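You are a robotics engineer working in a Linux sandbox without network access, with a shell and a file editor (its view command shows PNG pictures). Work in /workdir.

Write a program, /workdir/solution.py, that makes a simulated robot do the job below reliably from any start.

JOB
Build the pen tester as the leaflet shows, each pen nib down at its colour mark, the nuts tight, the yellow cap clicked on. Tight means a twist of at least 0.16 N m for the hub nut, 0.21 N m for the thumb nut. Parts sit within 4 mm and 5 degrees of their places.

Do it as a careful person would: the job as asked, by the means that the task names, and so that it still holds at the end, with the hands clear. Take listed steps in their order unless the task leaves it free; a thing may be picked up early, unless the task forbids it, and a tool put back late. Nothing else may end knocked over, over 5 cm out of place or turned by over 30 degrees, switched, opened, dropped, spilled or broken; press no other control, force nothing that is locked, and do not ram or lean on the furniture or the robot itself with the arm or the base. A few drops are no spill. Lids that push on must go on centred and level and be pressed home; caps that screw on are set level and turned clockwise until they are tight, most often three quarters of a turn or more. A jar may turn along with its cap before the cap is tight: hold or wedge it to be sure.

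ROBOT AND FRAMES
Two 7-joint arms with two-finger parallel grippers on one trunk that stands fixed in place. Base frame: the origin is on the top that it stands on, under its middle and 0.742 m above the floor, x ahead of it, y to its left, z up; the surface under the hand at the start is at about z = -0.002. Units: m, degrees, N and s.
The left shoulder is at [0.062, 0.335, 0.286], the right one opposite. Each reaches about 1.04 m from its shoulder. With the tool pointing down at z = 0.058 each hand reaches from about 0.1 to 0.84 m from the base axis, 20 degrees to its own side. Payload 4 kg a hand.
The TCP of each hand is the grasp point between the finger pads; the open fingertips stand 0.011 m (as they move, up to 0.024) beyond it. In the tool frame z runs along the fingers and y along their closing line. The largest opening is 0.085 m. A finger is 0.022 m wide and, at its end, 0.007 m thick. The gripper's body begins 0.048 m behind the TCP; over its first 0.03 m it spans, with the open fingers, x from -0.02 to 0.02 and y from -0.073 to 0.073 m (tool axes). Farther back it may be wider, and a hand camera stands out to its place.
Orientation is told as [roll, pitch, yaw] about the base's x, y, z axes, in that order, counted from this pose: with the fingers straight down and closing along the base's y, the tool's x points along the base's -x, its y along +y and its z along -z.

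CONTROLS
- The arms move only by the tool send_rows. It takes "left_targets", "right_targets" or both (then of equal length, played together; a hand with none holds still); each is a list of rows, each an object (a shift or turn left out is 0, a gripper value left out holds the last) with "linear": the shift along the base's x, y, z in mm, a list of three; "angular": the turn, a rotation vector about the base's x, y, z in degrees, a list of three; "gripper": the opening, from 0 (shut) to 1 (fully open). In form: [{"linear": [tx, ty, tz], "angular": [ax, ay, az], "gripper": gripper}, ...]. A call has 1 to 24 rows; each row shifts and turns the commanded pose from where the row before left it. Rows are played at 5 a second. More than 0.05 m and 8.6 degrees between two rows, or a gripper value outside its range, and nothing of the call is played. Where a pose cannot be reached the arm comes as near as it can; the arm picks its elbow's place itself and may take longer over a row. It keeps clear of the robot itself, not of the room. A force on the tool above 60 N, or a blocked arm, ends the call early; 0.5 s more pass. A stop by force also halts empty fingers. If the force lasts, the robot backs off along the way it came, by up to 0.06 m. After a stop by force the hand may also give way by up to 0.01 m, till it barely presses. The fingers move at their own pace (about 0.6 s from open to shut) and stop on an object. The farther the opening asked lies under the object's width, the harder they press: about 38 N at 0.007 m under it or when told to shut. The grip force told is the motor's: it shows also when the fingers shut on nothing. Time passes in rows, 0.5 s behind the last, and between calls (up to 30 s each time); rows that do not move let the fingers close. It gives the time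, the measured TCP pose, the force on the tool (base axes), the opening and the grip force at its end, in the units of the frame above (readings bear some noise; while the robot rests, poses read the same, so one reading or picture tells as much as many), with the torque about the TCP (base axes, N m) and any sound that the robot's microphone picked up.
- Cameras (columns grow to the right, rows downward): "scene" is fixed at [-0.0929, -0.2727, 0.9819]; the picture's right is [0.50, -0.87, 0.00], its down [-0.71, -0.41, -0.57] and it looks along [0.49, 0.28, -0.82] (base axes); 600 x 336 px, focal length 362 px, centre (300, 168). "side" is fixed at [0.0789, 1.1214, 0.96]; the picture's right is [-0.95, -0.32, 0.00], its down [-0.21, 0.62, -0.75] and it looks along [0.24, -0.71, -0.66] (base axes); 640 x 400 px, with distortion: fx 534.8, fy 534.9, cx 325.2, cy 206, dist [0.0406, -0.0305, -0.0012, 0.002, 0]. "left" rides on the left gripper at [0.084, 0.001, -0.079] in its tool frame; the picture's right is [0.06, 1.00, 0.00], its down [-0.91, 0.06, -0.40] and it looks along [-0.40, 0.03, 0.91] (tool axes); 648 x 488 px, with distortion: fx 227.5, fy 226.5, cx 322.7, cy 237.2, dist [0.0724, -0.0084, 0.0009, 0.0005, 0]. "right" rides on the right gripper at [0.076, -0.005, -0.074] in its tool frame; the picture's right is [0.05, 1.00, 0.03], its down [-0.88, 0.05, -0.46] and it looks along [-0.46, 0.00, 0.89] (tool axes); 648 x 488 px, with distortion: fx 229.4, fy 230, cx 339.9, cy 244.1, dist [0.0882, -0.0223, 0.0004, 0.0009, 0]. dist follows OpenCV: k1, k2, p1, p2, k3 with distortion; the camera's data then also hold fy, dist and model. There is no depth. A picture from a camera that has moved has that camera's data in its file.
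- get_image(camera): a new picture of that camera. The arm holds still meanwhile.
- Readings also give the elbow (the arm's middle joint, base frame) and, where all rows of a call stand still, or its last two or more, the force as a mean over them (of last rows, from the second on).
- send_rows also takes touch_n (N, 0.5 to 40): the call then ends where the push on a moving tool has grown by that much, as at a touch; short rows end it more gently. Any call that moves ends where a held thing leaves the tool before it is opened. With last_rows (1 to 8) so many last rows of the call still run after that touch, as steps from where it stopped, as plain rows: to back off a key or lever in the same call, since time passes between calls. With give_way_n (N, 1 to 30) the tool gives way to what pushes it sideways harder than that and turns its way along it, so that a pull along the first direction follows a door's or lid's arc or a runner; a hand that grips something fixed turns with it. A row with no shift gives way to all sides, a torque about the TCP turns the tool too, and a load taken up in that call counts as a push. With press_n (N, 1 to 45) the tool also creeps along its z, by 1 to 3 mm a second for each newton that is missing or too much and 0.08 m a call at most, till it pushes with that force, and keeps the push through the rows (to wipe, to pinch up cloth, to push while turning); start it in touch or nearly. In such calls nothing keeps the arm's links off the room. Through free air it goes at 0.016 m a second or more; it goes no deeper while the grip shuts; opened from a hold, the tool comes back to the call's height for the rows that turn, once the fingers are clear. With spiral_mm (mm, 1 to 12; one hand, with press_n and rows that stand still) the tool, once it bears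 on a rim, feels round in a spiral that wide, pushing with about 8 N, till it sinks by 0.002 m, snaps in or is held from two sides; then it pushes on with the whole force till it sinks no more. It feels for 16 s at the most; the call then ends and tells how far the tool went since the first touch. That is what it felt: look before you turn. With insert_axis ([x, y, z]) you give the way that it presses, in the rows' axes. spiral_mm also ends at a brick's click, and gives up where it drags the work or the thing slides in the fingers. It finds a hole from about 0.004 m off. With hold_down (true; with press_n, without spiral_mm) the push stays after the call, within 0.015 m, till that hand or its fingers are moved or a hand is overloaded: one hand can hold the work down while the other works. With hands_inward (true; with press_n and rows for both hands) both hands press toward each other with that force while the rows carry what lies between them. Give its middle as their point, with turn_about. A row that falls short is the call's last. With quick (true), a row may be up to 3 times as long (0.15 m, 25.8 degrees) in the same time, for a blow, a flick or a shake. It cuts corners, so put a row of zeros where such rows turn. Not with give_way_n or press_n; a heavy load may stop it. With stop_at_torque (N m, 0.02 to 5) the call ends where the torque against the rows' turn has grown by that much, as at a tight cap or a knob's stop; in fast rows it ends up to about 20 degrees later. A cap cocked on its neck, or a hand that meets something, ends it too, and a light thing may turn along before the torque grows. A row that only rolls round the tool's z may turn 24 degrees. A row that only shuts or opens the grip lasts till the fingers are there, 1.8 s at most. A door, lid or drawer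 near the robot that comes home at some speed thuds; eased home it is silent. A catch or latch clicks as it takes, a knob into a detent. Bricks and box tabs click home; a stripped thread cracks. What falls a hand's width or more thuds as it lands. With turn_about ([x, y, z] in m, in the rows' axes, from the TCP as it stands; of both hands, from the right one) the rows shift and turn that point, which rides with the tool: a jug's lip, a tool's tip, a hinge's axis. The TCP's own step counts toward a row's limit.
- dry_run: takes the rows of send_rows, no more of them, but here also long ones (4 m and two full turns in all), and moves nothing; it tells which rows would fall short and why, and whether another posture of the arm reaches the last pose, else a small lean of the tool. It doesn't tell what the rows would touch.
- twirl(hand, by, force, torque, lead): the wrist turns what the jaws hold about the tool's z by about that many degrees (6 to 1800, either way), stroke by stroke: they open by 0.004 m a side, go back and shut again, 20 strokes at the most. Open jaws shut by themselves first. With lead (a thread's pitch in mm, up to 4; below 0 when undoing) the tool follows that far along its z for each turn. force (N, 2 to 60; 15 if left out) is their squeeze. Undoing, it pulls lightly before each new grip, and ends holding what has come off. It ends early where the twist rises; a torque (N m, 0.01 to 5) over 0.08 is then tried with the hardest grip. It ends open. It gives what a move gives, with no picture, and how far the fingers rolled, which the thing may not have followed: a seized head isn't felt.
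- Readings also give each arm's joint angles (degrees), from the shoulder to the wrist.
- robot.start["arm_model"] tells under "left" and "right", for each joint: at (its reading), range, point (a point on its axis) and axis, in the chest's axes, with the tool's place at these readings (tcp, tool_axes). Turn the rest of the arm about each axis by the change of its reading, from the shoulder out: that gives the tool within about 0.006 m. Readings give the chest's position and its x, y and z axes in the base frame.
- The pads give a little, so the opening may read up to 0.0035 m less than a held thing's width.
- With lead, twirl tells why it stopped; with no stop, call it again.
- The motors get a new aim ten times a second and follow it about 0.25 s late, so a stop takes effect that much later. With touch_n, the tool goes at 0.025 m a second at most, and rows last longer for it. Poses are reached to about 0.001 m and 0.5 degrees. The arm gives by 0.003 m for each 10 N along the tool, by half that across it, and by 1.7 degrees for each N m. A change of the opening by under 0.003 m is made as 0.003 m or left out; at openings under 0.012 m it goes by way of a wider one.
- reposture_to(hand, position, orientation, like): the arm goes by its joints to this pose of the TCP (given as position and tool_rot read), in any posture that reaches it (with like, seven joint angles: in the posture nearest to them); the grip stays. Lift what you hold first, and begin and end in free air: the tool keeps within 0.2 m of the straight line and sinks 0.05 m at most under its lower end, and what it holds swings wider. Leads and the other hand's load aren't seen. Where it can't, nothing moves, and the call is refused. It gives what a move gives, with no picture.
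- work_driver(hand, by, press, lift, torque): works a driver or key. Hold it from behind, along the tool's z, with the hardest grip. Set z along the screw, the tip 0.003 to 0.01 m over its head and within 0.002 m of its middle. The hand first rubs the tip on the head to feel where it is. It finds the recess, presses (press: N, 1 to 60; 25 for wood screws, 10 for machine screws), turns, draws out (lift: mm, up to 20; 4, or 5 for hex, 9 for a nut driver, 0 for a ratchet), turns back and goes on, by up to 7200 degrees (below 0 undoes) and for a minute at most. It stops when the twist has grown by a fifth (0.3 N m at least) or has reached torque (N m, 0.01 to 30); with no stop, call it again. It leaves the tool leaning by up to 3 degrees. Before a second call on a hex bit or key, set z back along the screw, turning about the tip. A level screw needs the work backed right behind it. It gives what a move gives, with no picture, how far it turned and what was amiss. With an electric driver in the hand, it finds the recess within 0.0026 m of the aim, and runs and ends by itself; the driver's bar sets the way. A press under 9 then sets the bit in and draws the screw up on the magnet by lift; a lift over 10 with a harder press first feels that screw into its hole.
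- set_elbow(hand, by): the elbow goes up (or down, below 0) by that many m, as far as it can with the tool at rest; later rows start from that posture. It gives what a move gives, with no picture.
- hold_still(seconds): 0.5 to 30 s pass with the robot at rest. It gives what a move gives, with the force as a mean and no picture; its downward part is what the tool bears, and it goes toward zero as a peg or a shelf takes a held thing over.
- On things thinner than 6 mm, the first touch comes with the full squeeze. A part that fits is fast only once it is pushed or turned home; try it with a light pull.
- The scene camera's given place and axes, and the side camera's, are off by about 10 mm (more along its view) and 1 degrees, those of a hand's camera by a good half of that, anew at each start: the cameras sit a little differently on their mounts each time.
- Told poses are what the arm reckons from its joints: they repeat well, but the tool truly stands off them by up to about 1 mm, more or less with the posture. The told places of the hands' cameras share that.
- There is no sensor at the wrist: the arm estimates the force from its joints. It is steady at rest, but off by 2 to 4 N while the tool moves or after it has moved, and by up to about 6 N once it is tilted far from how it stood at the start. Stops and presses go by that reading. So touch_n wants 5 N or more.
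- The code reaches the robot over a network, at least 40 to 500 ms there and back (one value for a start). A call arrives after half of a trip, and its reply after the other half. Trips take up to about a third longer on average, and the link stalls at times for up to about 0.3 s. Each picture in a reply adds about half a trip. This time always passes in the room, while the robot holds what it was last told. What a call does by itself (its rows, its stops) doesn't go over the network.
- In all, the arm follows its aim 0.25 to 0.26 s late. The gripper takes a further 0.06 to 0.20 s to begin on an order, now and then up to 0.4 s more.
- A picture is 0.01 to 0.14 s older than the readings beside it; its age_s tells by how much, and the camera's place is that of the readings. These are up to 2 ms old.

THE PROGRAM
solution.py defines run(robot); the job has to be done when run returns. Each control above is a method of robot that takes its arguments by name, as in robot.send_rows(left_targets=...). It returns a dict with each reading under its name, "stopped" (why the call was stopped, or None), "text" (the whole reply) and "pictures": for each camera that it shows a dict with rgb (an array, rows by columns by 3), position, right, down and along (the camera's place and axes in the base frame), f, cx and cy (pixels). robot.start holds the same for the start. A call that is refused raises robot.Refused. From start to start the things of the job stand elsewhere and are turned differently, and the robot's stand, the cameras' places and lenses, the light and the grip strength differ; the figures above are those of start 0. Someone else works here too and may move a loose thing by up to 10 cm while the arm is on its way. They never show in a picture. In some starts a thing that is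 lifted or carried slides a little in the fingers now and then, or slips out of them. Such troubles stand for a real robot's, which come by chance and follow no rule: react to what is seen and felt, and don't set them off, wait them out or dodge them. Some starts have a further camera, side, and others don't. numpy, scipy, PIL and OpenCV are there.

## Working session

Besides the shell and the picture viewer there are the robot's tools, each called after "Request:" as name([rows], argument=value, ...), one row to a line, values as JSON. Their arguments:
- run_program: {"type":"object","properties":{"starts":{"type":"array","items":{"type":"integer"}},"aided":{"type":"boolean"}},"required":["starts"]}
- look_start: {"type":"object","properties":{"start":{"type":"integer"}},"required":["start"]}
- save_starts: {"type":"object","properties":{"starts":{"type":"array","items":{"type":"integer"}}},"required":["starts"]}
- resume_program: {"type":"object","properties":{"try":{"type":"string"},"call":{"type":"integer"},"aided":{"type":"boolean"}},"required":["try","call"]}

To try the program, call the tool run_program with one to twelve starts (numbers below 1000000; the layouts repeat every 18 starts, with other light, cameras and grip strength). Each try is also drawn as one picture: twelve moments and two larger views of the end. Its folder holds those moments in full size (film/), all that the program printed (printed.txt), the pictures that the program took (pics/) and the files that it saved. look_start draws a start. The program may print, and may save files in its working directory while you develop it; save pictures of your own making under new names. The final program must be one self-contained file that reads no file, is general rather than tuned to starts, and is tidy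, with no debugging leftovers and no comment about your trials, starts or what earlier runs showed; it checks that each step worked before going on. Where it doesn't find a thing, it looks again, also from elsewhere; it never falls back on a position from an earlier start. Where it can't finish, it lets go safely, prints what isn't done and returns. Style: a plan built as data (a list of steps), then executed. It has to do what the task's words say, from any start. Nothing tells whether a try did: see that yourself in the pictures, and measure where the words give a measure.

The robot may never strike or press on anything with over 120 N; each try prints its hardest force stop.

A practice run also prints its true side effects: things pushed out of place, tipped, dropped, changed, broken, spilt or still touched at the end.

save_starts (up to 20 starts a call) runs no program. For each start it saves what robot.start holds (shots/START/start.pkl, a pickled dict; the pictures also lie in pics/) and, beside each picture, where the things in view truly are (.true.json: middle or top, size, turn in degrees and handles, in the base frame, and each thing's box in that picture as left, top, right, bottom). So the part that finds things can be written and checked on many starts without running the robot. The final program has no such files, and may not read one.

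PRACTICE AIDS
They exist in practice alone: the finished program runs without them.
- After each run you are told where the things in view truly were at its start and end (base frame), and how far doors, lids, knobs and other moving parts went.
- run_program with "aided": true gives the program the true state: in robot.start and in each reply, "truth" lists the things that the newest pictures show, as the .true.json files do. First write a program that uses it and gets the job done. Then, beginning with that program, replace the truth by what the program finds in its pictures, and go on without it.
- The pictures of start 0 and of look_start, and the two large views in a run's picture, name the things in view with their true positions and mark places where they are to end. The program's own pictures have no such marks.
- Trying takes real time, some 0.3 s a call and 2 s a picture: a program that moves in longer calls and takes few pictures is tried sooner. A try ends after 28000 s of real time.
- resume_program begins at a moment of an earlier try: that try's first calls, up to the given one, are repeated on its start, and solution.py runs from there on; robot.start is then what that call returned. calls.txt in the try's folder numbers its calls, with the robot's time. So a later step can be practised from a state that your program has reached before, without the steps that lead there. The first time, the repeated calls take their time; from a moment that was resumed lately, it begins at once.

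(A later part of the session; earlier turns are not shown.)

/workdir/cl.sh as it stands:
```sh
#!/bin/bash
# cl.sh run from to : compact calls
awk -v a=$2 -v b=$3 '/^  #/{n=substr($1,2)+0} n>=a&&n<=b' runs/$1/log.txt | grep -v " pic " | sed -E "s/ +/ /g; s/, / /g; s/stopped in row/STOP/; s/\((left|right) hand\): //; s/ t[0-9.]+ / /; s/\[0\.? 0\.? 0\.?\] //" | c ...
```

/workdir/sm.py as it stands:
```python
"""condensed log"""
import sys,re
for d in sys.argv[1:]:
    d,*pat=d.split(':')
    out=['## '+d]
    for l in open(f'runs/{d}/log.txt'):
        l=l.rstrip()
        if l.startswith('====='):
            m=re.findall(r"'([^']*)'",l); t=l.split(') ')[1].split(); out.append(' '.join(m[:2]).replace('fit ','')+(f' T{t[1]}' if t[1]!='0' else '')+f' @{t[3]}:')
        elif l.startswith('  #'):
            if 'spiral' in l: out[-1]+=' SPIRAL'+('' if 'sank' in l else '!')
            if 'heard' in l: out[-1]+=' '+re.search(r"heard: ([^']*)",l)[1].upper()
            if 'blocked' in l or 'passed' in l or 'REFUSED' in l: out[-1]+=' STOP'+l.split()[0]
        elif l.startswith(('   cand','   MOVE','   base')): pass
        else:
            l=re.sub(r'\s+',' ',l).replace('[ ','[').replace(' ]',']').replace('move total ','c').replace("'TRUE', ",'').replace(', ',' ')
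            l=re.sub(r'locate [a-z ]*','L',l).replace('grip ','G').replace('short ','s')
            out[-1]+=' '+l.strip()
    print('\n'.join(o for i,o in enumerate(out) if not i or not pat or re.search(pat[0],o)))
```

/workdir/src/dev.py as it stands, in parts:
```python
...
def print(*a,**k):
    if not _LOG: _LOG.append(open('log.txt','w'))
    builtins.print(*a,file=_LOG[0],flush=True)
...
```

Request:
run_program(starts=[3,33,34,35], aided=true)

```text
start 3: the program ran to its end; ended at 2291 s after 986 calls; force stops 0; side effects: tester weight on the floor; picture: runs/015_start3/film.png
truly, at the start (base frame, m): drive wheel middle [0.324, 0.025, 0.01], turned -153.0 degrees; thrust bearing middle [0.39, -0.021, 0.003], turned -128.0 degrees; test plate middle [0.229, 0.521, 0.009], turned 43.0 degrees; pillar middle [0.448, 0.015, 0.037], turned 69.0 degrees; pillar middle [0.288, 0.063, 0.037], turned 157.0 degrees; pen bridge middle [0.168, 0.008, 0.003], turned -94.0 degrees; guide bush middle [0.497, 0.674, 0.015], turned -78.0 degrees; test pen middle [0.458, 0.57, 0.076], turned -92.0 degrees; pen weight middle [0.163, 0.213, 0.009], turned 79.0 degrees; guide bush middle [0.306, 0.804, 0.015], turned -106.0 degrees; test pen middle [0.455, 0.511, 0.076], turned -92.0 degrees; pen weight middle [-0.002, 0.104, 0.009], turned 150.0 degrees; guide bush middle [0.306, -0.228, 0.015], turned 48.0 degrees; test pen middle [0.46, 0.629, 0.076], turned -92.0 degrees; pen weight middle [0.055, 0.6, 0.009], turned 101.0 degrees; shaft cap middle [0.476, 0.191, 0.005], turned 130.0 degrees
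truly, at the end (base frame, m): drive wheel middle [0.248, 0.167, 0.048], turned -95.0 degrees; thrust bearing middle [0.328, 0.256, 0.041], turned -125.0 degrees; test plate middle [0.327, 0.256, 0.06], turned -28.0 degrees; pillar middle [0.321, 0.121, 0.075], turned 66.0 degrees; pillar middle [0.333, 0.39, 0.075], turned -59.0 degrees; pen bridge middle [0.327, 0.255, 0.121], turned -92.0 degrees; guide bush middle [0.324, 0.192, 0.121], turned 168.0 degrees; test pen middle [0.331, 0.339, 0.127], turned -92.0 degrees; pen weight middle [0.317, 0.192, 0.199], turned 51.0 degrees; guide bush middle [0.33, 0.339, 0.121], turned -108.0 degrees; test pen middle [0.33, 0.299, 0.127], turned -97.0 degrees; pen weight middle [0.332, 0.299, 0.199], turned 12.0 degrees; guide bush middle [0.329, 0.298, 0.12], turned 124.0 degrees; test pen middle [0.324, 0.192, 0.127], turned 150.0 degrees; pen weight middle [-1.048, 2.989, -0.728], turned -4.0 degrees; shaft cap middle [0.248, 0.166, 0.072], turned 128.0 degrees
#113 fit bearing at the spindle: the bearing slipped out of the fingers
#141 fit bearing at the spindle: the bearing slipped out of the fingers
#344 fit pillar at the left stud: the pillar slipped out of the fingers
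#743 fit weight at the red mark: the weight slipped out of the fingers
#986 fit weight at the red mark: the weight was not found
(step):
           ~~~~~~~~~~~~~~~~~^^^^^^
  File "solution.py", line 1743, in carry_out
    if self.tries >= 3 or self.tries and "not found" in LAST[-1]: raise KeyError("gave up")  # DEV
                                                                  ^^^^^^^^^^^^^^^^^^^^^^^^^
KeyError: 'gave up'

real 1706 cpu 281

start 33: the program ran to its end; ended at 1558 s after 794 calls; force stops 0; side effects: tester weight is still touched; picture: runs/015_start33/film.png
truly, at the start (base frame, m): drive wheel middle [0.186, -0.061, 0.009], turned 85.0 degrees; thrust bearing middle [0.268, -0.446, 0.002], turned 77.0 degrees; test plate middle [0.231, 0.153, 0.008], turned -76.0 degrees; pillar middle [0.401, -0.337, 0.031], turned -42.0 degrees; pillar middle [0.3, -0.392, 0.031], turned 109.0 degrees; pen bridge middle [0.04, -0.528, 0.002], turned -136.0 degrees; guide bush middle [0.409, -0.435, 0.012], turned -115.0 degrees; test pen middle [0.452, 0.085, 0.065], turned -98.0 degrees; pen weight middle [0.385, 0.251, 0.008], turned -154.0 degrees; guide bush middle [0.155, -0.515, 0.012], turned -127.0 degrees; test pen middle [0.445, 0.034, 0.065], turned -98.0 degrees; pen weight middle [0.408, -0.259, 0.008], turned 41.0 degrees; guide bush middle [0.332, 0.272, 0.012], turned 4.0 degrees; test pen middle [0.46, 0.135, 0.065], turned -98.0 degrees; pen weight middle [0.327, -0.747, 0.008], turned -163.0 degrees; shaft cap middle [0.139, -0.307, 0.004], turned 49.0 degrees
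truly, at the end (base frame, m): drive wheel middle [0.215, -0.284, 0.041], turned 46.0 degrees; thrust bearing middle [0.292, -0.215, 0.035], turned 178.0 degrees; test plate middle [0.292, -0.215, 0.051], turned -107.0 degrees; pillar middle [0.308, -0.1, 0.064], turned -20.0 degrees; pillar middle [0.275, -0.33, 0.064], turned 130.0 degrees; pen bridge middle [0.291, -0.214, 0.104], turned -98.0 degrees; guide bush middle [0.284, -0.269, 0.105], turned -124.0 degrees; test pen middle [0.302, -0.143, 0.109], turned -90.0 degrees; pen weight middle [0.299, -0.18, 0.171], turned 104.0 degrees; guide bush middle [0.297, -0.178, 0.103], turned -12.0 degrees; test pen middle [0.297, -0.178, 0.109], turned -122.0 degrees; pen weight middle [0.275, -0.27, 0.171], turned 21.0 degrees; guide bush middle [0.302, -0.143, 0.104], turned -162.0 degrees; test pen middle [0.283, -0.269, 0.109], turned -132.0 degrees; pen weight middle [0.297, -0.058, 0.186], turned 148.0 degrees; shaft cap middle [0.215, -0.284, 0.061], turned 101.0 degrees
#588 fit bush at the red mark: the bush slipped out of the fingers
#623 fit bush at the red mark: the bush is no longer where it was
#769 fit weight at the red mark: the weight did not go down to its place
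#791 fit weight at the red mark: the weight did not go down to its place
#794 fit weight at the red mark: the arm was stopped on its way
(step):
           ~~~~~~~~~~~~~~~~~^^^^^^
  File "solution.py", line 1743, in carry_out
    if self.tries >= 3 or self.tries and "not found" in LAST[-1]: raise KeyError("gave up")  # DEV
                                                                  ^^^^^^^^^^^^^^^^^^^^^^^^^
KeyError: 'gave up'

real 1375 cpu 99

start 34: the program ran to its end; ended at 1758 s after 736 calls; force stops 0; side effects: none; picture: runs/015_start34/film.png
truly, at the start (base frame, m): drive wheel middle [0.36, 0.43, 0.006], turned 51.0 degrees; thrust bearing middle [0.135, -0.048, -0.001], turned -10.0 degrees; test plate middle [0.504, 0.65, 0.005], turned 104.0 degrees; pillar middle [0.145, -0.266, 0.03], turned 141.0 degrees; pillar middle [0.334, 0.0, 0.03], turned 13.0 degrees; pen bridge middle [-0.034, 0.107, -0.001], turned 50.0 degrees; guide bush middle [0.073, 0.057, 0.006], turned -125.0 degrees; test pen middle [0.635, 0.296, 0.065], turned -137.0 degrees; pen weight middle [0.24, -0.041, 0.005], turned 163.0 degrees; guide bush middle [0.631, 0.419, 0.01], turned 108.0 degrees; test pen middle [0.595, 0.259, 0.065], turned -137.0 degrees; pen weight middle [0.702, 0.279, 0.005], turned 149.0 degrees; guide bush middle [0.176, -0.089, 0.01], turned -150.0 degrees; test pen middle [0.674, 0.333, 0.065], turned -137.0 degrees; pen weight middle [0.204, 0.248, 0.005], turned 55.0 degrees; shaft cap middle [-0.024, -0.109, 0.001], turned 75.0 degrees
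truly, at the end (base frame, m): drive wheel middle [0.214, 0.154, 0.04], turned 4.0 degrees; thrust bearing middle [0.322, 0.162, 0.033], turned 34.0 degrees; test plate middle [0.322, 0.162, 0.051], turned -18.0 degrees; pillar middle [0.233, 0.078, 0.064], turned 110.0 degrees; pillar middle [0.412, 0.246, 0.064], turned 41.0 degrees; pen bridge middle [0.323, 0.162, 0.107], turned -137.0 degrees; guide bush middle [0.342, 0.43, 0.006], turned -119.0 degrees; test pen middle [0.635, 0.296, 0.065], turned -137.0 degrees; pen weight middle [0.24, -0.041, 0.005], turned 163.0 degrees; guide bush middle [0.631, 0.419, 0.01], turned 108.0 degrees; test pen middle [0.595, 0.259, 0.065], turned -137.0 degrees; pen weight middle [0.702, 0.279, 0.005], turned 149.0 degrees; guide bush middle [0.176, -0.089, 0.01], turned -150.0 degrees; test pen middle [0.674, 0.333, 0.065], turned -137.0 degrees; pen weight middle [0.204, 0.248, 0.005], turned 55.0 degrees; shaft cap middle [0.214, 0.154, 0.062], turned 74.0 degrees
#559 fit thumb nut at the right stud: the fingers did not get hold of the thumb nut
#573 fit thumb nut at the right stud: the fingers did not get hold of the thumb nut
#732 fit bush at the green mark: there is no clear way for the arm
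#734 fit bush at the green mark: there is no clear way for the arm
#736 fit bush at the green mark: there is no clear way for the arm
(step):
           ~~~~~~~~~~~~~~~~~^^^^^^
  File "solution.py", line 1743, in carry_out
    if self.tries >= 3 or self.tries and "not found" in LAST[-1]: raise KeyError("gave up")  # DEV
                                                                  ^^^^^^^^^^^^^^^^^^^^^^^^^
KeyError: 'gave up'

real 1324 cpu 271

start 35: the program ran to its end; ended at 3025 s after 1226 calls; force stops 0; side effects: tester weight is still touched; picture: runs/015_start35/film.png
truly, at the start (base frame, m): drive wheel middle [0.523, -0.32, 0.005], turned 169.0 degrees; thrust bearing middle [0.555, -0.75, -0.003], turned -165.0 degrees; test plate middle [0.261, 0.138, 0.004], turned -162.0 degrees; pillar middle [0.535, -0.579, 0.031], turned 167.0 degrees; pillar middle [0.369, -0.806, 0.031], turned -45.0 degrees; pen bridge middle [0.19, -0.681, -0.003], turned -124.0 degrees; guide bush middle [0.202, -0.158, 0.009], turned 91.0 degrees; test pen middle [0.417, 0.082, 0.069], turned -78.0 degrees; pen weight middle [0.128, 0.012, 0.004], turned -71.0 degrees; guide bush middle [0.175, -0.32, 0.009], turned 64.0 degrees; test pen middle [0.43, 0.025, 0.069], turned -78.0 degrees; pen weight middle [0.416, -0.666, 0.004], turned 20.0 degrees; guide bush middle [0.496, -0.157, 0.009], turned -153.0 degrees; test pen middle [0.404, 0.139, 0.069], turned -78.0 degrees; pen weight middle [0.156, -0.406, 0.004], turned -61.0 degrees; shaft cap middle [0.207, -0.239, -0.001], turned -95.0 degrees
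truly, at the end (base frame, m): drive wheel middle [0.319, -0.36, 0.042], turned -179.0 degrees; thrust bearing middle [0.373, -0.254, 0.035], turned -170.0 degrees; test plate middle [0.372, -0.254, 0.054], turned 143.0 degrees; pillar middle [0.343, -0.124, 0.068], turned -151.0 degrees; pillar middle [0.401, -0.384, 0.068], turned 27.0 degrees; pen bridge middle [0.372, -0.255, 0.114], turned -78.0 degrees; guide bush middle [0.363, -0.213, 0.115], turned 124.0 degrees; test pen middle [0.354, -0.173, 0.121], turned -102.0 degrees; pen weight middle [0.352, -0.209, 0.19], turned -145.0 degrees; guide bush middle [0.354, -0.173, 0.113], turned 29.0 degrees; test pen middle [0.362, -0.212, 0.12], turned -61.0 degrees; pen weight middle [0.364, -0.213, 0.217], turned -92.0 degrees; guide bush middle [0.385, -0.316, 0.115], turned -164.0 degrees; test pen middle [0.385, -0.316, 0.12], turned -37.0 degrees; pen weight middle [0.376, -0.322, 0.19], turned 11.0 degrees; shaft cap middle [0.319, -0.36, 0.065], turned -139.0 degrees
#698 fit weight at the blue mark: the weight does not sit at its place
#966 fit weight at the blue mark: the weight did not go down to its place
#1226 fit weight at the blue mark: the weight did not go down to its place
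(step):
           ~~~~~~~~~~~~~~~~~^^^^^^
  File "solution.py", line 1743, in carry_out
    if self.tries >= 3 or self.tries and "not found" in LAST[-1]: raise KeyError("gave up")  # DEV
                                                                  ^^^^^^^^^^^^^^^^^^^^^^^^^
KeyError: 'gave up'

real 2702 cpu 456
```

```bash
cd /workdir && python3 sm.py "015_start3:cap|nut|weight|bridge" "015_start33:cap|nut|weight|bridge" "015_start34:cap|nut|bush|bridge" "015_start35:cap|nut|weight|bridge" | cut -c1-330
```

```text
## 015_start3
cap @216: c29.3 L[-0.2 0.6 -0.] 0.56 L[0.4 -0.1 0.] 0.45 L[-0.2 1.1 -0.] 0.64 G([0.6 -0.3 -1.5] 0) G([1.2 -0.2 -1.2] 0) s5.8 SPIRAL s-1.5 L[-0.9 0.4 0.9] 0.51
click cap @241: L[0.2 -0.2 0.] 0.59 L[0.2 -0. 0.1] 0.5 SNAP cap [0. -1.] L[-0.5 -1.2 1.6] 0.41
hub nut @254: c26.8 L[-0.5 -1. 0.] 0.56 L[-0.1 -0.2 0.] 0.47 L[-0.5 -1.2 -0.] 0.38 grip grip s0.5 L[0.2 0.2 1.6] 0.56
tighten hub nut @274: L[-0.3 -0. 0.] 0.62 L[0. 0. -0.2] 0.57 L[0.5 0.7 0.8] 0.56
bridge @398: c29.1 L[-0.5 0.1 -0.] 0.64 L[-0.2 0.6 0.] 0.55 L[-0.5 0.7 0.] 0.6 SLID [-0.8 0.2 7.3] G([1.2 -0.4 -0.3] 0) G([1.5 0.4 -1.5] 0) s0.1 L[0.1 -0.9 0.3] 0.42
thumb nut @418: c27.0 L[-1.2 -0. -0.] 0.41 L[0.6 -0. 0.] 0.36 L[-0.9 -1.9 0.] 0.38 grip grip s-0.4 L[0.1 0. 0.5] 0.44
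tighten thumb nut @436: L[0.8 -0.9 0.] 0.43 L[-0. 0.3 0.8] 0.39 L[0.5 0.7 2.1] 0.4
thumb nut @496: c26.3 L[-1. -1. 0.] 0.34 L[-0.5 0.5 0.] 0.43 L[-1.6 -0.8 0.] 0.4 grip grip s6.0 SPIRAL s-0.6 L[0.3 0.4 0.1] 0.42
tighten thumb nut @516: L[-0.1 -0.3 0.] 0.46 L[0. 0.1 1.] 0.42 L[0.7 0.1 2.] 0.41
weight @684: c29.4 L[0.4 0.1 -0.] 0.65 L[0.6 0.6 -0.] 0.36 L[3.3 0.8 0.] 0.59 G([0.7 0.2 -0.7] 0) G([0.9 -0.7 -1.1] 0) s1.1 L[-1.4 0.8 2.4] 0.5
weight @707: c33.9 L[-0.3 -2. 0.] 0.49 L[0.2 -0.2 -0.] 0.5 L[0.4 1.6 0.] 0.41 G([1.3 0.1 -1.1] 0) G([0.3 0.5 -2.1] 0) s1.7 SPIRAL! s1.8 L[1.3 1.5 1.9] 0.57
weight @728: c33.8 L[1.6 -0.7 0.] 0.49 L[-0. -0.7 -0.] 0.56 THUD fit weight at the red mark: the weight slipped out of the fingers
weight T1 @743: THUD, THUD fit weight at the red mark: the weight was not found
weight T2 @986: Traceback (most recent call last): File "solution.py" line 1854 in run try: _run(REC) ~~~~^^^^^ File "solution.py" line 1787 in run if not builder.carry_out(step): ~~~~~~~~~~~~~~~~~^^^^^^ File "solution.py" line 1743 in carry_out if self.tries >= 3 or self.tries and "not found" in LAST[-1]: raise KeyError("gave u
## 015_start33
cap @159: c45.1 L[-0.9 -0.6 0.] 0.51 L[1. 0.6 -0.] 0.51 L[-0.4 0.6 -0.] 0.33 G([1.0 -0.1 -0.1] 0) G([1.0 -0.2 -0.6] 0) s-0.8 L[-0.2 0.2 -0.9] 0.47
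click cap @183: L[-0.4 -0.3 0.] 0.49 L[-0.1 -0. -0.7] 0.54 SNAP cap [0. -1.3] L[0.2 0. -0.4] 0.49
hub nut @196: c31.7 L[0.3 0.2 0.] 0.63 L[-0.6 -0.3 0.] 0.55 L[-0.4 0.2 -0.] 0.56 grip grip s0.1 L[0. -0.2 -0.6] 0.65
tighten hub nut @220: L[0.3 0.1 0.] 0.71 L[0.1 0. 0.5] 0.7 L[-0.2 -0.3 -0.2] 0.63
bridge @335: c45.3 L[-0.1 0.3 -0.] 0.56 L[0. -0.3 -0.] 0.48 L[-0.1 0. 0.] 0.0 G([-0.6 0.1 0.2] 10) G([-0.6 0.1 -0.2] 0) s-0.3 L[-0.1 0.7 -0.9] 0.49
thumb nut @357: c27.8 L[0.1 -0.5 0.] 0.53 L[-0.4 0.1 0.] 0.4 L[0.1 -0.5 0.] 0.54 SLID [-2.1 0.5 -1.2] grip grip s2.2 SPIRAL s-2.7 L[0.1 -0.1 -0.4] 0.52
tighten thumb nut @376: L[0.6 -0.2 0.] 0.56 L[0. 0. -0.1] 0.47 L[0.1 0.6 1.1] 0.47
thumb nut @463: c30.5 L[-0. -0.2 0.] 0.55 L[-0.6 -0.1 -0.] 0.54 L[1.1 0.1 0.] 0.3 grip grip s4.3 SPIRAL s-0.9 L[-0.9 -0.3 0.5] 0.43
tighten thumb nut @482: L[-0.1 -0.1 0.] 0.47 L[0. -0.1 -0.4] 0.44 L[-0.2 0.8 -1.1] 0.45
weight @713: c29.8 L[-0.5 -0.2 -0.] 0.48 L[0.3 0.2 -0.] 0.79 L[-0.6 -0.3 0.] 0.44 G([0.7 -0.2 0.2] 0) G([0.4 0.5 -0.2] 0) s1.5 L[0.4 -2. 2.2] 0.59
weight @731: c28.3 L[-0.8 -0.1 0.] 0.42 L[-0. -0.7 -0.] 0.72 L[0.1 -0.2 0.] 0.59 G([0.0 -0.6 0.6] 0) G([0.3 -0.4 -0.0] 0) s1.7 SPIRAL! s-0.3 L[1.7 -1.4 2.7] 0.46
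weight @749: c29.8 L[-0.7 0.8 0.] 0.37 L[-0.3 0.4 0.] 0.39 L[1.8 0.7 -0.] 0.33 G([-0.5 -0.3 -0.2] 1) G([-1.2 -0.3 -0.7] 0) s13.7 SPIRAL! s10.9 fit weight at the red mark: the weight did not go down to its place
weight T1 @769: G([-0.7 0.2 -1.8] 3) s-1.7 c28.4 L[0.1 -0.7 0.] 0.53 L[-0.6 -0.1 -0.] 0.52 L[2.2 -2.2 -0.] 0.34 G([0.2 0.4 0.6] 0) G([-0.9 -0.5 0.8] 0) s13.2 SPIRAL! s11.4 fit weight at the red mark: the weight did not go down to its place
weight T2 @791: fit weight at the red mark: the arm was stopped on its way
weight T3 @794: Traceback (most recent call last): File "solution.py" line 1854 in run try: _run(REC) ~~~~^^^^^ File "solution.py" line 1787 in run if not builder.carry_out(step): ~~~~~~~~~~~~~~~~~^^^^^^ File "solution.py" line 1743 in carry_out if self.tries >= 3 or self.tries and "not found" in LAST[-1]: raise KeyError("gave u
## 015_start34
cap @240: c36.2 L[1. -0.6 -0.] 0.62 L[0.1 -0.1 -0.] 0.62 L[-0. 0.8 -0.] 0.61 G([1.2 0.4 2.6] 0) G([1.1 0.2 2.1] 0) s-0.6 L[0.5 -1.1 -0.3] 0.42
click cap @259: L[-0. 1. 0.] 0.39 L[0.8 -0.7 -1.4] 0.45 SNAP cap [0. -0.3 -1.3] L[0.2 -0.8 -1.1] 0.45
hub nut @284: c28.8 L[-0.3 1.1 -0.] 0.64 L[-1.4 -0.5 -0.] 0.56 L[0.9 0. 0.] 0.42 grip grip s3.1 SPIRAL s2.5 L[-0.2 0.3 1.3] 0.56
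tighten hub nut @311: L[-0.5 -0.5 0.] 0.58 L[-0. 0.1 0.8] 0.63 L[0.9 0.1 -0.2] 0.66
bridge @416: c39.7 L[0.8 0.5 -0.] 0.59 L[-0.9 -0.5 -0.] 0.51 L[1.9 -1.4 0.] 0.63 G([0.3 0.1 2.3] 0) G([-0.1 0.3 2.5] 0) s0.5 L[-0.1 0.1 -1.6] 0.5
thumb nut @444: c28.1 L[0.4 1.5 -0.] 0.51 L[-0.7 -0.9 -0.] 0.41 L[0.9 0.4 0.] 0.49 grip grip s2.9 SPIRAL! s-0.5 L[-0.1 -0.2 2.1] 0.52
tighten thumb nut @472: L[0.1 -0.8 0.] 0.53 L[-0.1 0.1 1.] 0.49 L[0.7 -0.5 -0.3] 0.49
thumb nut @551: c27.3 L[0.7 -1.1 0.] 0.47 L[-0.2 0. -0.] 0.52 fit thumb nut at the right stud: the fingers did not get hold of the thumb nut
thumb nut T1 @559: c27.7 L[0.5 -1.1 0.] 0.44 L[0.1 0.1 -0.] 0.52 fit thumb nut at the right stud: the fingers did not get hold of the thumb nut
thumb nut T2 @573: c28.5 L[0.2 -1.2 -0.] 0.45 L[0.3 -0.7 -0.] 0.51 L[0.2 0.1 0.] 0.49 grip grip s2.8 SPIRAL s2.4 L[0. -0. 2.6] 0.47
tighten thumb nut @603: L[-0.1 0.2 0.] 0.53 L[0.1 -0. -0.8] 0.41 L[0.4 -0.5 0.5] 0.46
bush @705: c104.1 L[0.4 -1.4 -0.] 0.47 L[1.8 1.6 -0.] 0.33 G([-0.2 -0.9 2.5] 87) s0.5 c60.6 L[-1.6 -4.9 -0.] 0.52 fit bush at the green mark: there is no clear way for the arm
bush T1 @732: c59.2 L[-1.7 -4.9 -0.] 0.51 fit bush at the green mark: there is no clear way for the arm
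bush T2 @734: c59.5 L[-1.6 -4.9 -0.] 0.52 fit bush at the green mark: there is no clear way for the arm
bush T3 @736: Traceback (most recent call last): File "solution.py" line 1854 in run try: _run(REC) ~~~~^^^^^ File "solution.py" line 1787 in run if not builder.carry_out(step): ~~~~~~~~~~~~~~~~~^^^^^^ File "solution.py" line 1743 in carry_out if self.tries >= 3 or self.tries and "not found" in LAST[-1]: raise KeyError("gave up"
## 015_start35
cap @144: c36.3 L[0. 0.2 0.] 0.47 L[0.1 -0. -0.] 0.49 L[-0.4 0.4 -0.] 0.44 G([0.7 -0.2 0.2] 0) G([0.5 0.1 0.4] 0) s-0.2 L[-0.4 1. -0.1] 0.53
click cap @166: L[-0.7 -1. 0.] 0.43 L[0.6 0.1 -0.8] 0.43 SNAP cap [0. -1.2] L[0.1 -0.2 -0.6] 0.44
hub nut @184: c26.9 L[0.9 0.2 -0.] 0.6 L[0.3 1.1 0.] 0.51 L[0.5 0.6 0.] 0.62 grip grip s1.1 L[-0.1 0. 1.1] 0.62
tighten hub nut @201: L[-0.8 -0.8 0.] 0.61 L[0.1 0.1 -0.7] 0.61 L[0.9 0.9 0.7] 0.64
bridge @296: c27.0 L[-0.9 0.4 -0.] 0.63 L[0.3 0. 0.] 0.52 L[0.1 0.8 0.] 0.67 G([-0.4 0.4 -0.8] 0) G([-0.1 0.0 0.2] 0) s-0.1 L[0.2 -0.1 0.] 0.49
thumb nut @317: c26.2 L[0. 0.2 0.] 0.48 L[-0.2 -0.6 -0.] 0.45 L[-1. 0.7 0.] 0.36 grip grip s0.5 L[0.4 -0.5 1.1] 0.53
tighten thumb nut @335: L[0.6 -0.1 0.] 0.58 L[0.1 -0. 0.4] 0.53 L[0.1 0.4 -0.7] 0.49
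thumb nut @401: c26.6 L[-0.1 -0.3 0.] 0.49 L[-0.2 -0.5 -0.] 0.56 L[0. -0.2 0.] 0.48 grip grip s5.8 SPIRAL s-0.4 L[0.3 0.2 1.7] 0.48
tighten thumb nut @421: L[-0.6 0.2 0.] 0.58 L[0.1 -0.1 -0.3] 0.46 L[0.1 0.5 -0.6] 0.47
weight @617: c43.0 L[0.7 0.1 -0.] 0.69 L[-0.5 -0. 0.] 0.66 L[-0.7 -0. 0.] 0.55 SLID [-1.9 0.7 0.1] G([0.5 0.8 -1.3] 0) G([1.2 -0.4 -0.4] 0) s2.1 SPIRAL! s1.3 L[-0.3 0.1 3.8] 0.53 c30.0 L[-0.7 -2.7 0.] 0.57 L[1.3 -0.3 -0.] 0.57 L[-0.9 -2.1 0.] 0.48 G([1.1 -1.0 2.1] 1) G([0.7 -0.1 1.1] 1) s3.6 SPIRAL! s2.3 L[-0.3 -2. 2.] 0.45
weight @660: c35.6 L[-0.9 0.1 0.] 0.48 L[0.7 -0.2 -0.] 0.67 L[-1.4 -1.5 0.] 0.49 G([0.3 -0.6 -0.5] 0) G([-0.4 0.0 -0.3] 0) s2.4 SPIRAL! s-0.1 L[3.3 -3.4 1.9] 0.51 c28.1 L[1. -1.3 0.] 0.46 L[-1.4 1.2 0.] 0.36 L[-2.8 -2.3 -0.] 0.3 G([-1.6 0.3 0.3] 4) SLID [-3. 0.5 -0.] G([0.3 -0.1 -0.4] 4) s13.4 SPIRAL s0.8 L[-3.9 2.5 3.6] 0.07 fi
weight T1 @698: c28.0 L[-0.7 0.1 -0.] 0.48 L[0.1 0.2 -0.] 0.7 L[0.8 0.7 0.] 0.14 G([-0.6 1.1 0.2] 0) G([0.5 -10.3 27.9] 7) s28.5 SPIRAL! s27.0 fit weight at the blue mark: the weight did not go down to its place
weight T2 @966: SLID [-1.4 -0.1 -0.] G([0.5 -0.2 -1.0] 0) s-0.3 c29.7 L[-0.9 0.1 0.] 0.41 L[0.6 -0.5 -0.] 0.73 L[1.6 2.8 0.] 0.12 G([0.2 0.4 -0.3] 0) G([0.0 0.8 0.0] 0) s27.7 SPIRAL! s26.7 fit weight at the blue mark: the weight did not go down to its place
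weight T3 @1226: Traceback (most recent call last): File "solution.py" line 1854 in run try: _run(REC) ~~~~^^^^^ File "solution.py" line 1787 in run if not builder.carry_out(step): ~~~~~~~~~~~~~~~~~^^^^^^ File "solution.py" line 1743 in carry_out if self.tries >= 3 or self.tries and "not found" in LAST[-1]: raise KeyError("gave 
```

View /workdir/runs/015_start35/film.png

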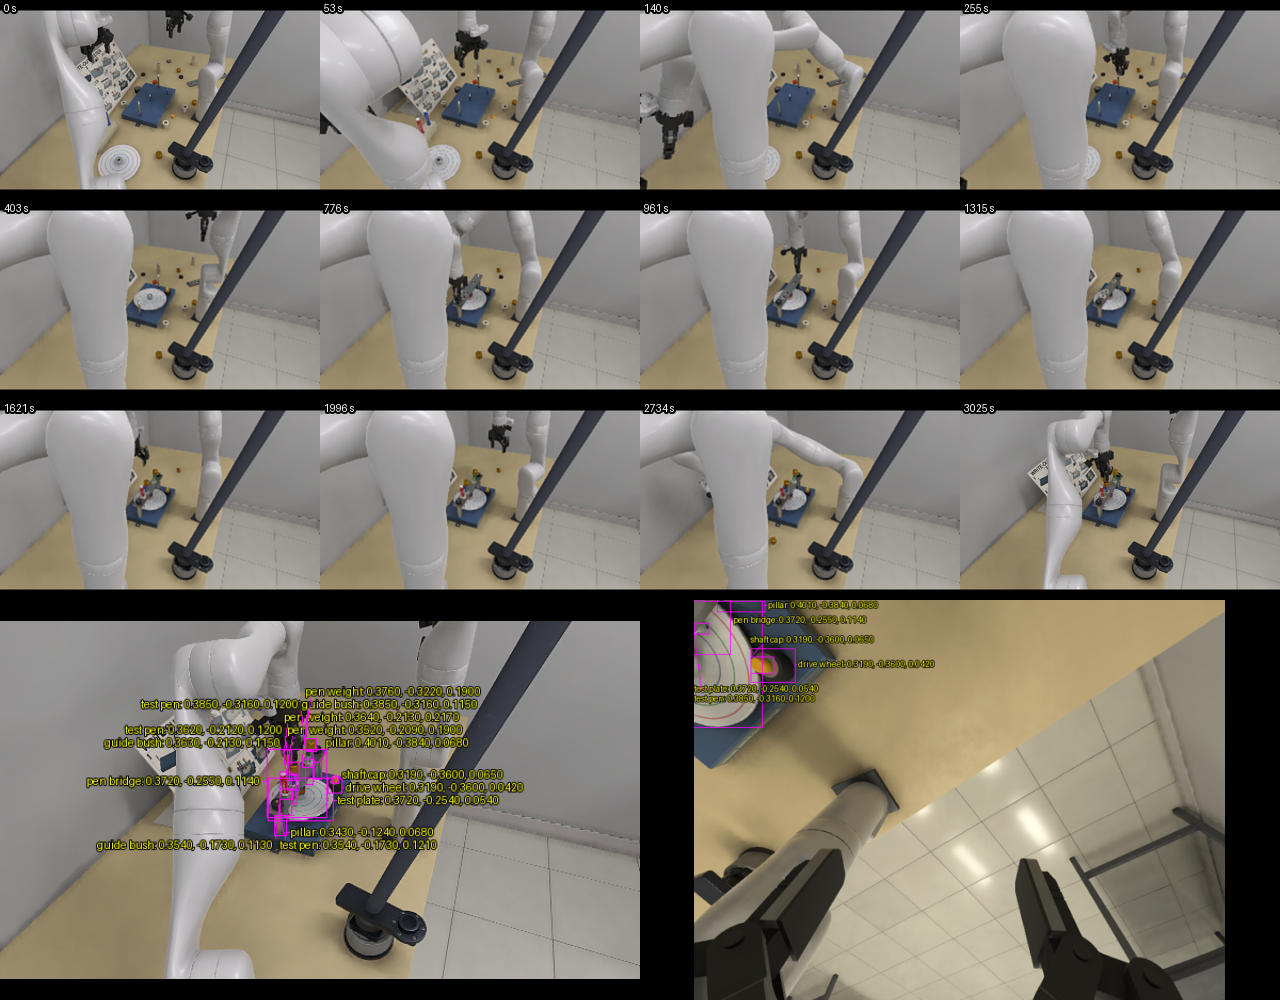

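```bash
cd /workdir && cat > pens.py <<'E'
"""history of pens, bushes, weights on the bridge, in the bridge's frame"""
import pickle,sys,numpy as np
for d in sys.argv[1:]:
    log=pickle.load(open(f'runs/{d}/log.pkl','rb')); br=None; hist={}
    for i,(n,k,r) in enumerate(log):
        if n!='get_image': continue
        br=next((t for t in r['truth'] if t['name']=='pen bridge'),br)
        if not br or br['centre'][2]<0.09: continue
        sc=max(br['size'])/0.286; a=np.radians(br['turn']); R=np.array([[np.cos(a),-np.sin(a),0],[np.sin(a),np.cos(a),0],[0,0,1]])
        for t in r['truth']:
            p=(np.array(t['centre'])-br['centre'])@R
            for x in (-0.078,-0.040,0.059):
                q=p-[x*sc,0,0]
                if t['name'] in('test pen','guide bush','pen weight') and np.hypot(*q[:2])<0.015 and -0.01<q[2]<(0.085 if 'weight' in t['name'] else 0.012):
                    h=hist.setdefault((x,t['name']),[]); v=(*(1000*q).round().astype(int).tolist(),t['tilt'])
                    if not h or h[-1][1]!=v: h.append((i,v))
    print('##',d)
    for k in sorted(hist): print(k[0],k[1].split()[1],*(f"#{i}:{v[0]},{v[1]},{v[2]}/{v[3]}°" for i,v in hist[k][-9:]))
E
python3 - <<'E'
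import pickle
log=pickle.load(open('/workdir/runs/015_start35/log.pkl','rb'))
print([l[2]['truth'] for l in log if l[0]=='get_image'][-1][-3:])
E
python3 pens.py 015_start3 015_start33 015_start35
```

```text
[{'name': 'test pen', 'centre': [0.385, -0.316, 0.12], 'size': [0.017, 0.017, 0.146], 'yaw': -41.0, 'tilt': 8, 'foot_top_z': [0.046, 0.194]}, {'name': 'pen weight', 'centre': [0.376, -0.322, 0.19], 'size': [0.03, 0.03, 0.026], 'yaw': 7.0, 'tilt': 8, 'foot_top_z': [0.175, 0.206]}, {'name': 'shaft cap', 'centre': [0.319, -0.36, 0.065], 'size': [0.019, 0.019, 0.017], 'yaw': -139.0, 'tilt': 0, 'foot_top_z': [0.057, 0.074]}]Traceback (most recent call last):
  File "/workdir/pens.py", line 9, in <module>
    sc=max(br['size'])/0.286; a=np.radians(br['turn']); R=np.array([[np.cos(a),-np.sin(a),0],[np.sin(a),np.cos(a),0],[0,0,1]])
                                           ~~^^^^^^^^
KeyError: 'turn'
```

```bash
cd /workdir && ./cl.sh 015_start3 699 707 230; ./cl.sh 015_start33 725 731 230;  ./cl.sh 015_start33 743 747 230; ./cl.sh 015_start33 764 769 280
```

```text
 locate green pen [3.3 0.8 0. ] 0.59
 grip ('TRUE' [0.7 0.2 -0.7] 0)
 #700 r 5 [-73.1 24.5 -5. ] -> [0.3252 0.1923 0.2452] [0.1 0.0 -17.2] F[2.0 1.1 -0.6] M-0.12 w0.03 g43.3 q[55 42 -18 58 12 82 93] 
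 grip ('TRUE' [0.9 -0.7 -1.1] 0)
 #702 r 10 [ 0. 0. -32.4] {'touch_n': 8} -> [0.3255 0.1925 0.2149] [0.1 0.0 -17.2] F[1.0 -0.3 3.3] M0.13 w0.03 g43.2 q[55 43 -18 62 12 77 92] 
 short 1.1
 #703 r 1 [40.3] -> [0.3257 0.1926 0.2146] [0.0 0.0 -17.2] F[1.7 0.0 -0.8] M-0.03 w0.0403 g0.1 q[55 43 -18 61 12 77 92] 
 #704 r 4 [ 0. 0. 40.] -> [0.3247 0.1917 0.2521] [0.1 0.0 -17.2] F[1.3 1.1 -1.3] M-0.04 w0.0403 g0.1 q[55 42 -18 57 12 83 93] 
 #706 r 5 [ 76.4 -23.8 5. ] -> [0.4018 0.1679 0.2568] [0.0 0.2 -17.1] F[0.6 -0.7 0.2] M-0.03 w0.0403 g0.1 q[48 45 -18 50 12 86 101] 
 locate weight [-1.4 0.8 2.4] 0.5
===== Step(action='fit' part='weight' place='blue mark') try 0 call 707
 move total 33.9
 MOVE right [ -0.0007 0.1082 0.0267 -120. -10. ] 0 [ 0.3311 0.2941 0.2152 102.7022 -10. ] 0
 grip ('TRUE' [0.4 0.5 -0.2] 0)
 #726 l 9 [ 0. 0. -29.8] {'touch_n': 8} -> [0.2833 -0.2697 0.1894] [0.0 -0.3 141.8] F[0.0 0.8 3.6] M0.07 w0.0261 g22.3 q[73 52 9 47 -7 82 -28] 
 short 1.5
 #727 l 1 [36.1] -> [0.2832 -0.2696 0.1892] [-0.1 -0.5 141.9] F[-0.1 0.6 -0.7] M0.08 w0.0365 g0.1 q[73 52 9 47 -7 82 -28] 
 #728 l 5 [ 0.2 -0.1 40. ] -> [0.2831 -0.2693 0.2258] [0.0 -0.4 141.9] F[-0.3 1.3 -2.5] M-0.14 w0.0365 g0.0 q[72 51 9 42 -7 88 -28] 
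 #730 l 5 [-62.9 49.5 5. ] -> [0.2197 -0.2198 0.2307] [0.0 -0.2 141.8] F[0.2 0.3 -0.4] M0.03 w0.0365 g0.1 q[78 39 8 64 -6 77 -32] 
 locate weight [ 0.4 -2. 2.2] 0.59
===== Step(action='fit' part='weight' place='blue mark') try 0 call 731
 move total 28.3
 MOVE left [ 0.3859 0.2517 0.0261 -150. 0. ] 0 [ 0.2962 -0.1788 0.188 111.803 0. ] 0
 #743 l 9 [ 0. 0. -29.8] {'touch_n': 8} -> [0.297 -0.1801 0.1899] [0.0 -0.3 111.8] F[0.4 0.7 4.5] M0.11 w0.0261 g21.7 q[65 40 0 70 0 70 3] 
 short 1.7
 #744 l 5 {'press_n': 10 'spiral_mm': 4} -> [0.2975 -0.1795 0.1879] [0.0 0.0 111.7] F[0.2 -0.7 5.3] M-0.09 w0.0255 g21.7 q[64 40 -1 71 0 69 3] ['the left tool went since the first touch: [0.0004 0.0004 -0.002]']
 short -0.3
 #745 l 1 [36.1] -> [0.2974 -0.1796 0.1884] [0.0 0.0 111.7] F[0.5 -0.6 -0.7] M-0.08 w0.036 g0.0 q[64 40 -1 71 0 69 3] 
 #746 l 5 [ 0. 0. 40.] -> [0.297 -0.1778 0.2221] [-0.3 -0.4 111.7] F[-0.5 1.0 -2.7] M-0.11 w0.036 g0.1 q[65 38 -1 68 1 75 3] 
 #764 r 5 [ -9.5 -78.4 -5. ] -> [0.3014 -0.1426 0.2159] [-0.1 -0.2 81.6] F[0.1 -0.1 -0.9] M0.12 w0.0261 g22.4 q[40 6 2 118 0 55 -136] 
 grip ('TRUE' [-1.2 -0.3 -0.7] 0)
 #766 r 9 [ 0. 0. -29.9] {'touch_n': 8} -> [0.3021 -0.1418 0.2018] [-0.1 -0.1 81.7] F[0.8 -0.5 0.8] M0.17 w0.0261 g22.0 q[40 8 2 120 0 52 -136] ["STOP 7 the force on the tool changed by as much as was asked; the commanded pose now lies on the row's line as far along as the tool g
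 short 13.7
 #767 r 5 {'press_n': 10 'spiral_mm': 4} -> [0.3027 -0.14 0.199] [-0.1 -0.2 81.8] F[-0.8 -1.7 6.0] M0.17 w0.0255 g22.2 q[39 8 2 120 0 52 -136] ['the right tool went since the first touch: [0.0 0.0017 -0.0019]']
 short 10.9
 #768 r 1 [-0.6 -2.2 0. ] -> [0.3032 -0.1413 0.1989] [-0.2 -0.4 81.8] F[0.7 0.0 5.7] M0.17 w0.0255 g21.9 q[39 8 2 120 0 51 -135] 
 #769 r 4 [ 0. 0. 17.] -> [0.3022 -0.1419 0.213] [0.0 -0.2 81.8] F[-0.1 -0.2 -2.8] M0.05 w0.0255 g21.5 q[39 7 2 118 0 55 -135] 
fit weight at the red mark: the weight did not go down to its place
===== Step(action='fit' part='weight' place='red mark') try 1 call 769
```

```bash
cd /workdir && sed -i "s/br\['turn'\]/br['yaw']/" pens.py; python3 pens.py 015_start3 015_start33 015_start35
```

```text
## 015_start3
-0.078 bush #627:0,0,-1/0° #682:0,1,-1/0° #726:0,0,0/1°
-0.078 pen #682:0,0,7/0° #726:0,1,6/4°
-0.04 bush #607:0,0,-1/0° #664:0,-1,-1/0° #726:0,0,-1/0°
-0.04 weight #726:-1,3,78/2°
-0.04 pen #664:0,0,7/2° #682:-1,0,7/2° #726:-1,1,6/2°
0.059 bush #590:-1,0,-1/0° #726:0,-1,0/3°
0.059 weight #705:-1,-2,78/1° #726:0,-8,78/6°
0.059 pen #646:0,-1,7/1° #682:-1,0,7/0° #705:0,-1,7/1° #726:0,-1,6/6°
## 015_start33
-0.078 bush #660:1,1,-1/0° #747:1,1,0/2° #773:1,1,2/5°
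-0.078 pen #711:0,1,6/1° #729:1,1,6/1° #747:1,1,5/5° #773:1,1,5/7°
-0.04 bush #577:1,1,-1/0° #677:0,1,-1/0° #694:1,1,-1/0° #773:1,1,-1/1°
-0.04 weight #747:3,2,67/3° #773:2,4,67/3°
-0.04 pen #694:1,1,6/1° #747:1,1,5/3°
0.059 bush #557:0,0,-1/0° #677:0,1,-1/0° #729:1,1,-1/0° #747:1,1,0/5° #773:1,1,1/6°
0.059 weight #729:2,0,67/2° #747:2,-8,67/7° #773:3,-8,66/8°
0.059 pen #677:0,0,6/1° #729:1,1,5/2° #747:1,0,5/7° #773:1,0,5/8°
## 015_start35
-0.078 bush #554:-1,-1,-1/0° #678:-1,-1,0/2° #696:-1,-1,-1/0°
-0.078 pen #615:0,-1,7/1° #658:0,-1,7/2° #678:-1,-1,6/5° #696:-1,-1,7/2°
-0.04 bush #536:0,0,-1/0° #637:-1,-1,-1/0° #678:0,0,0/2° #696:0,0,1/4° #971:0,0,1/6°
-0.04 weight #678:6,3,77/4° #696:-3,-9,77/7° #971:-6,-11,76/9°
-0.04 pen #597:0,0,7/1° #637:-1,-1,7/1° #678:1,0,6/4° #696:-1,-1,6/7° #971:-1,-1,6/9°
0.059 bush #513:0,1,-1/0° #579:0,0,-1/0° #651:0,1,-1/0° #658:0,1,0/1° #678:0,0,1/5°
0.059 weight #637:3,-1,78/2° #658:4,0,77/3° #678:3,-9,77/7° #689:3,-9,76/7° #696:4,-9,76/7° #971:4,-10,76/8°
0.059 pen #579:0,1,7/1° #597:0,0,7/1° #637:1,0,7/2° #658:1,1,6/3° #678:0,0,6/7° #971:0,0,6/8°
```

```bash
cd /workdir && cat > yaw.py <<'E'
import pickle,sys,numpy as np
for d in sys.argv[1:]:
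    log=pickle.load(open(f'runs/{d}/log.pkl','rb')); H={}; t0=0
    for i,(n,k,r) in enumerate(log):
        if isinstance(r,dict): t0=r.get('t',t0)
        if n!='get_image': continue
        for t in r['truth']:
            if t['name'] in('test plate','drive wheel') and t['centre'][2]>0.03:
                h=H.setdefault(t['name'],[]); v=(t['yaw'],t['tilt'])
                if not h or h[-1][2]!=v: h.append((i,t0,v))
    for k,h in H.items(): print(d,k,*(f'#{i}({t:.0f}s):{v[0]:.0f}/{v[1]}' for i,t,v in h[:20]))
E
python3 yaw.py 015_start3 015_start33 015_start35 014_start33; python3 pens.py 014_start33; ls view | head -80
```

```text
015_start3 drive wheel #184(428s):-95/0
015_start3 test plate #206(477s):-33/0 #213(493s):-32/0 #682(1532s):-33/0 #726(1637s):-28/0
015_start33 drive wheel #127(274s):46/0 #129(276s):47/1 #133(282s):46/0
015_start33 test plate #151(326s):-114/0 #747(1443s):-107/0 #773(1512s):-106/0
015_start35 drive wheel #117(286s):-179/0
015_start35 test plate #136(325s):136/0 #658(1519s):137/0 #678(1571s):143/0 #696(1607s):142/0 #971(2346s):143/0
014_start33 drive wheel #124(292s):46/0
014_start33 test plate #149(352s):-99/0
## 014_start33
-0.078 bush #1842:0,0,-1/0°
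-0.04 bush #1823:1,0,-1/0° #1878:0,0,-1/0°
-0.04 pen #1878:0,0,6/0°
0.059 bush #1789:0,0,-1/0°
0.059 pen #1860:1,0,6/0° #1878:0,0,6/0°
a.png
b.png
l0.png
l1.png
l2.png
l3.png
m.png
scenes0.png
scenes1.png
scenes2.png
```

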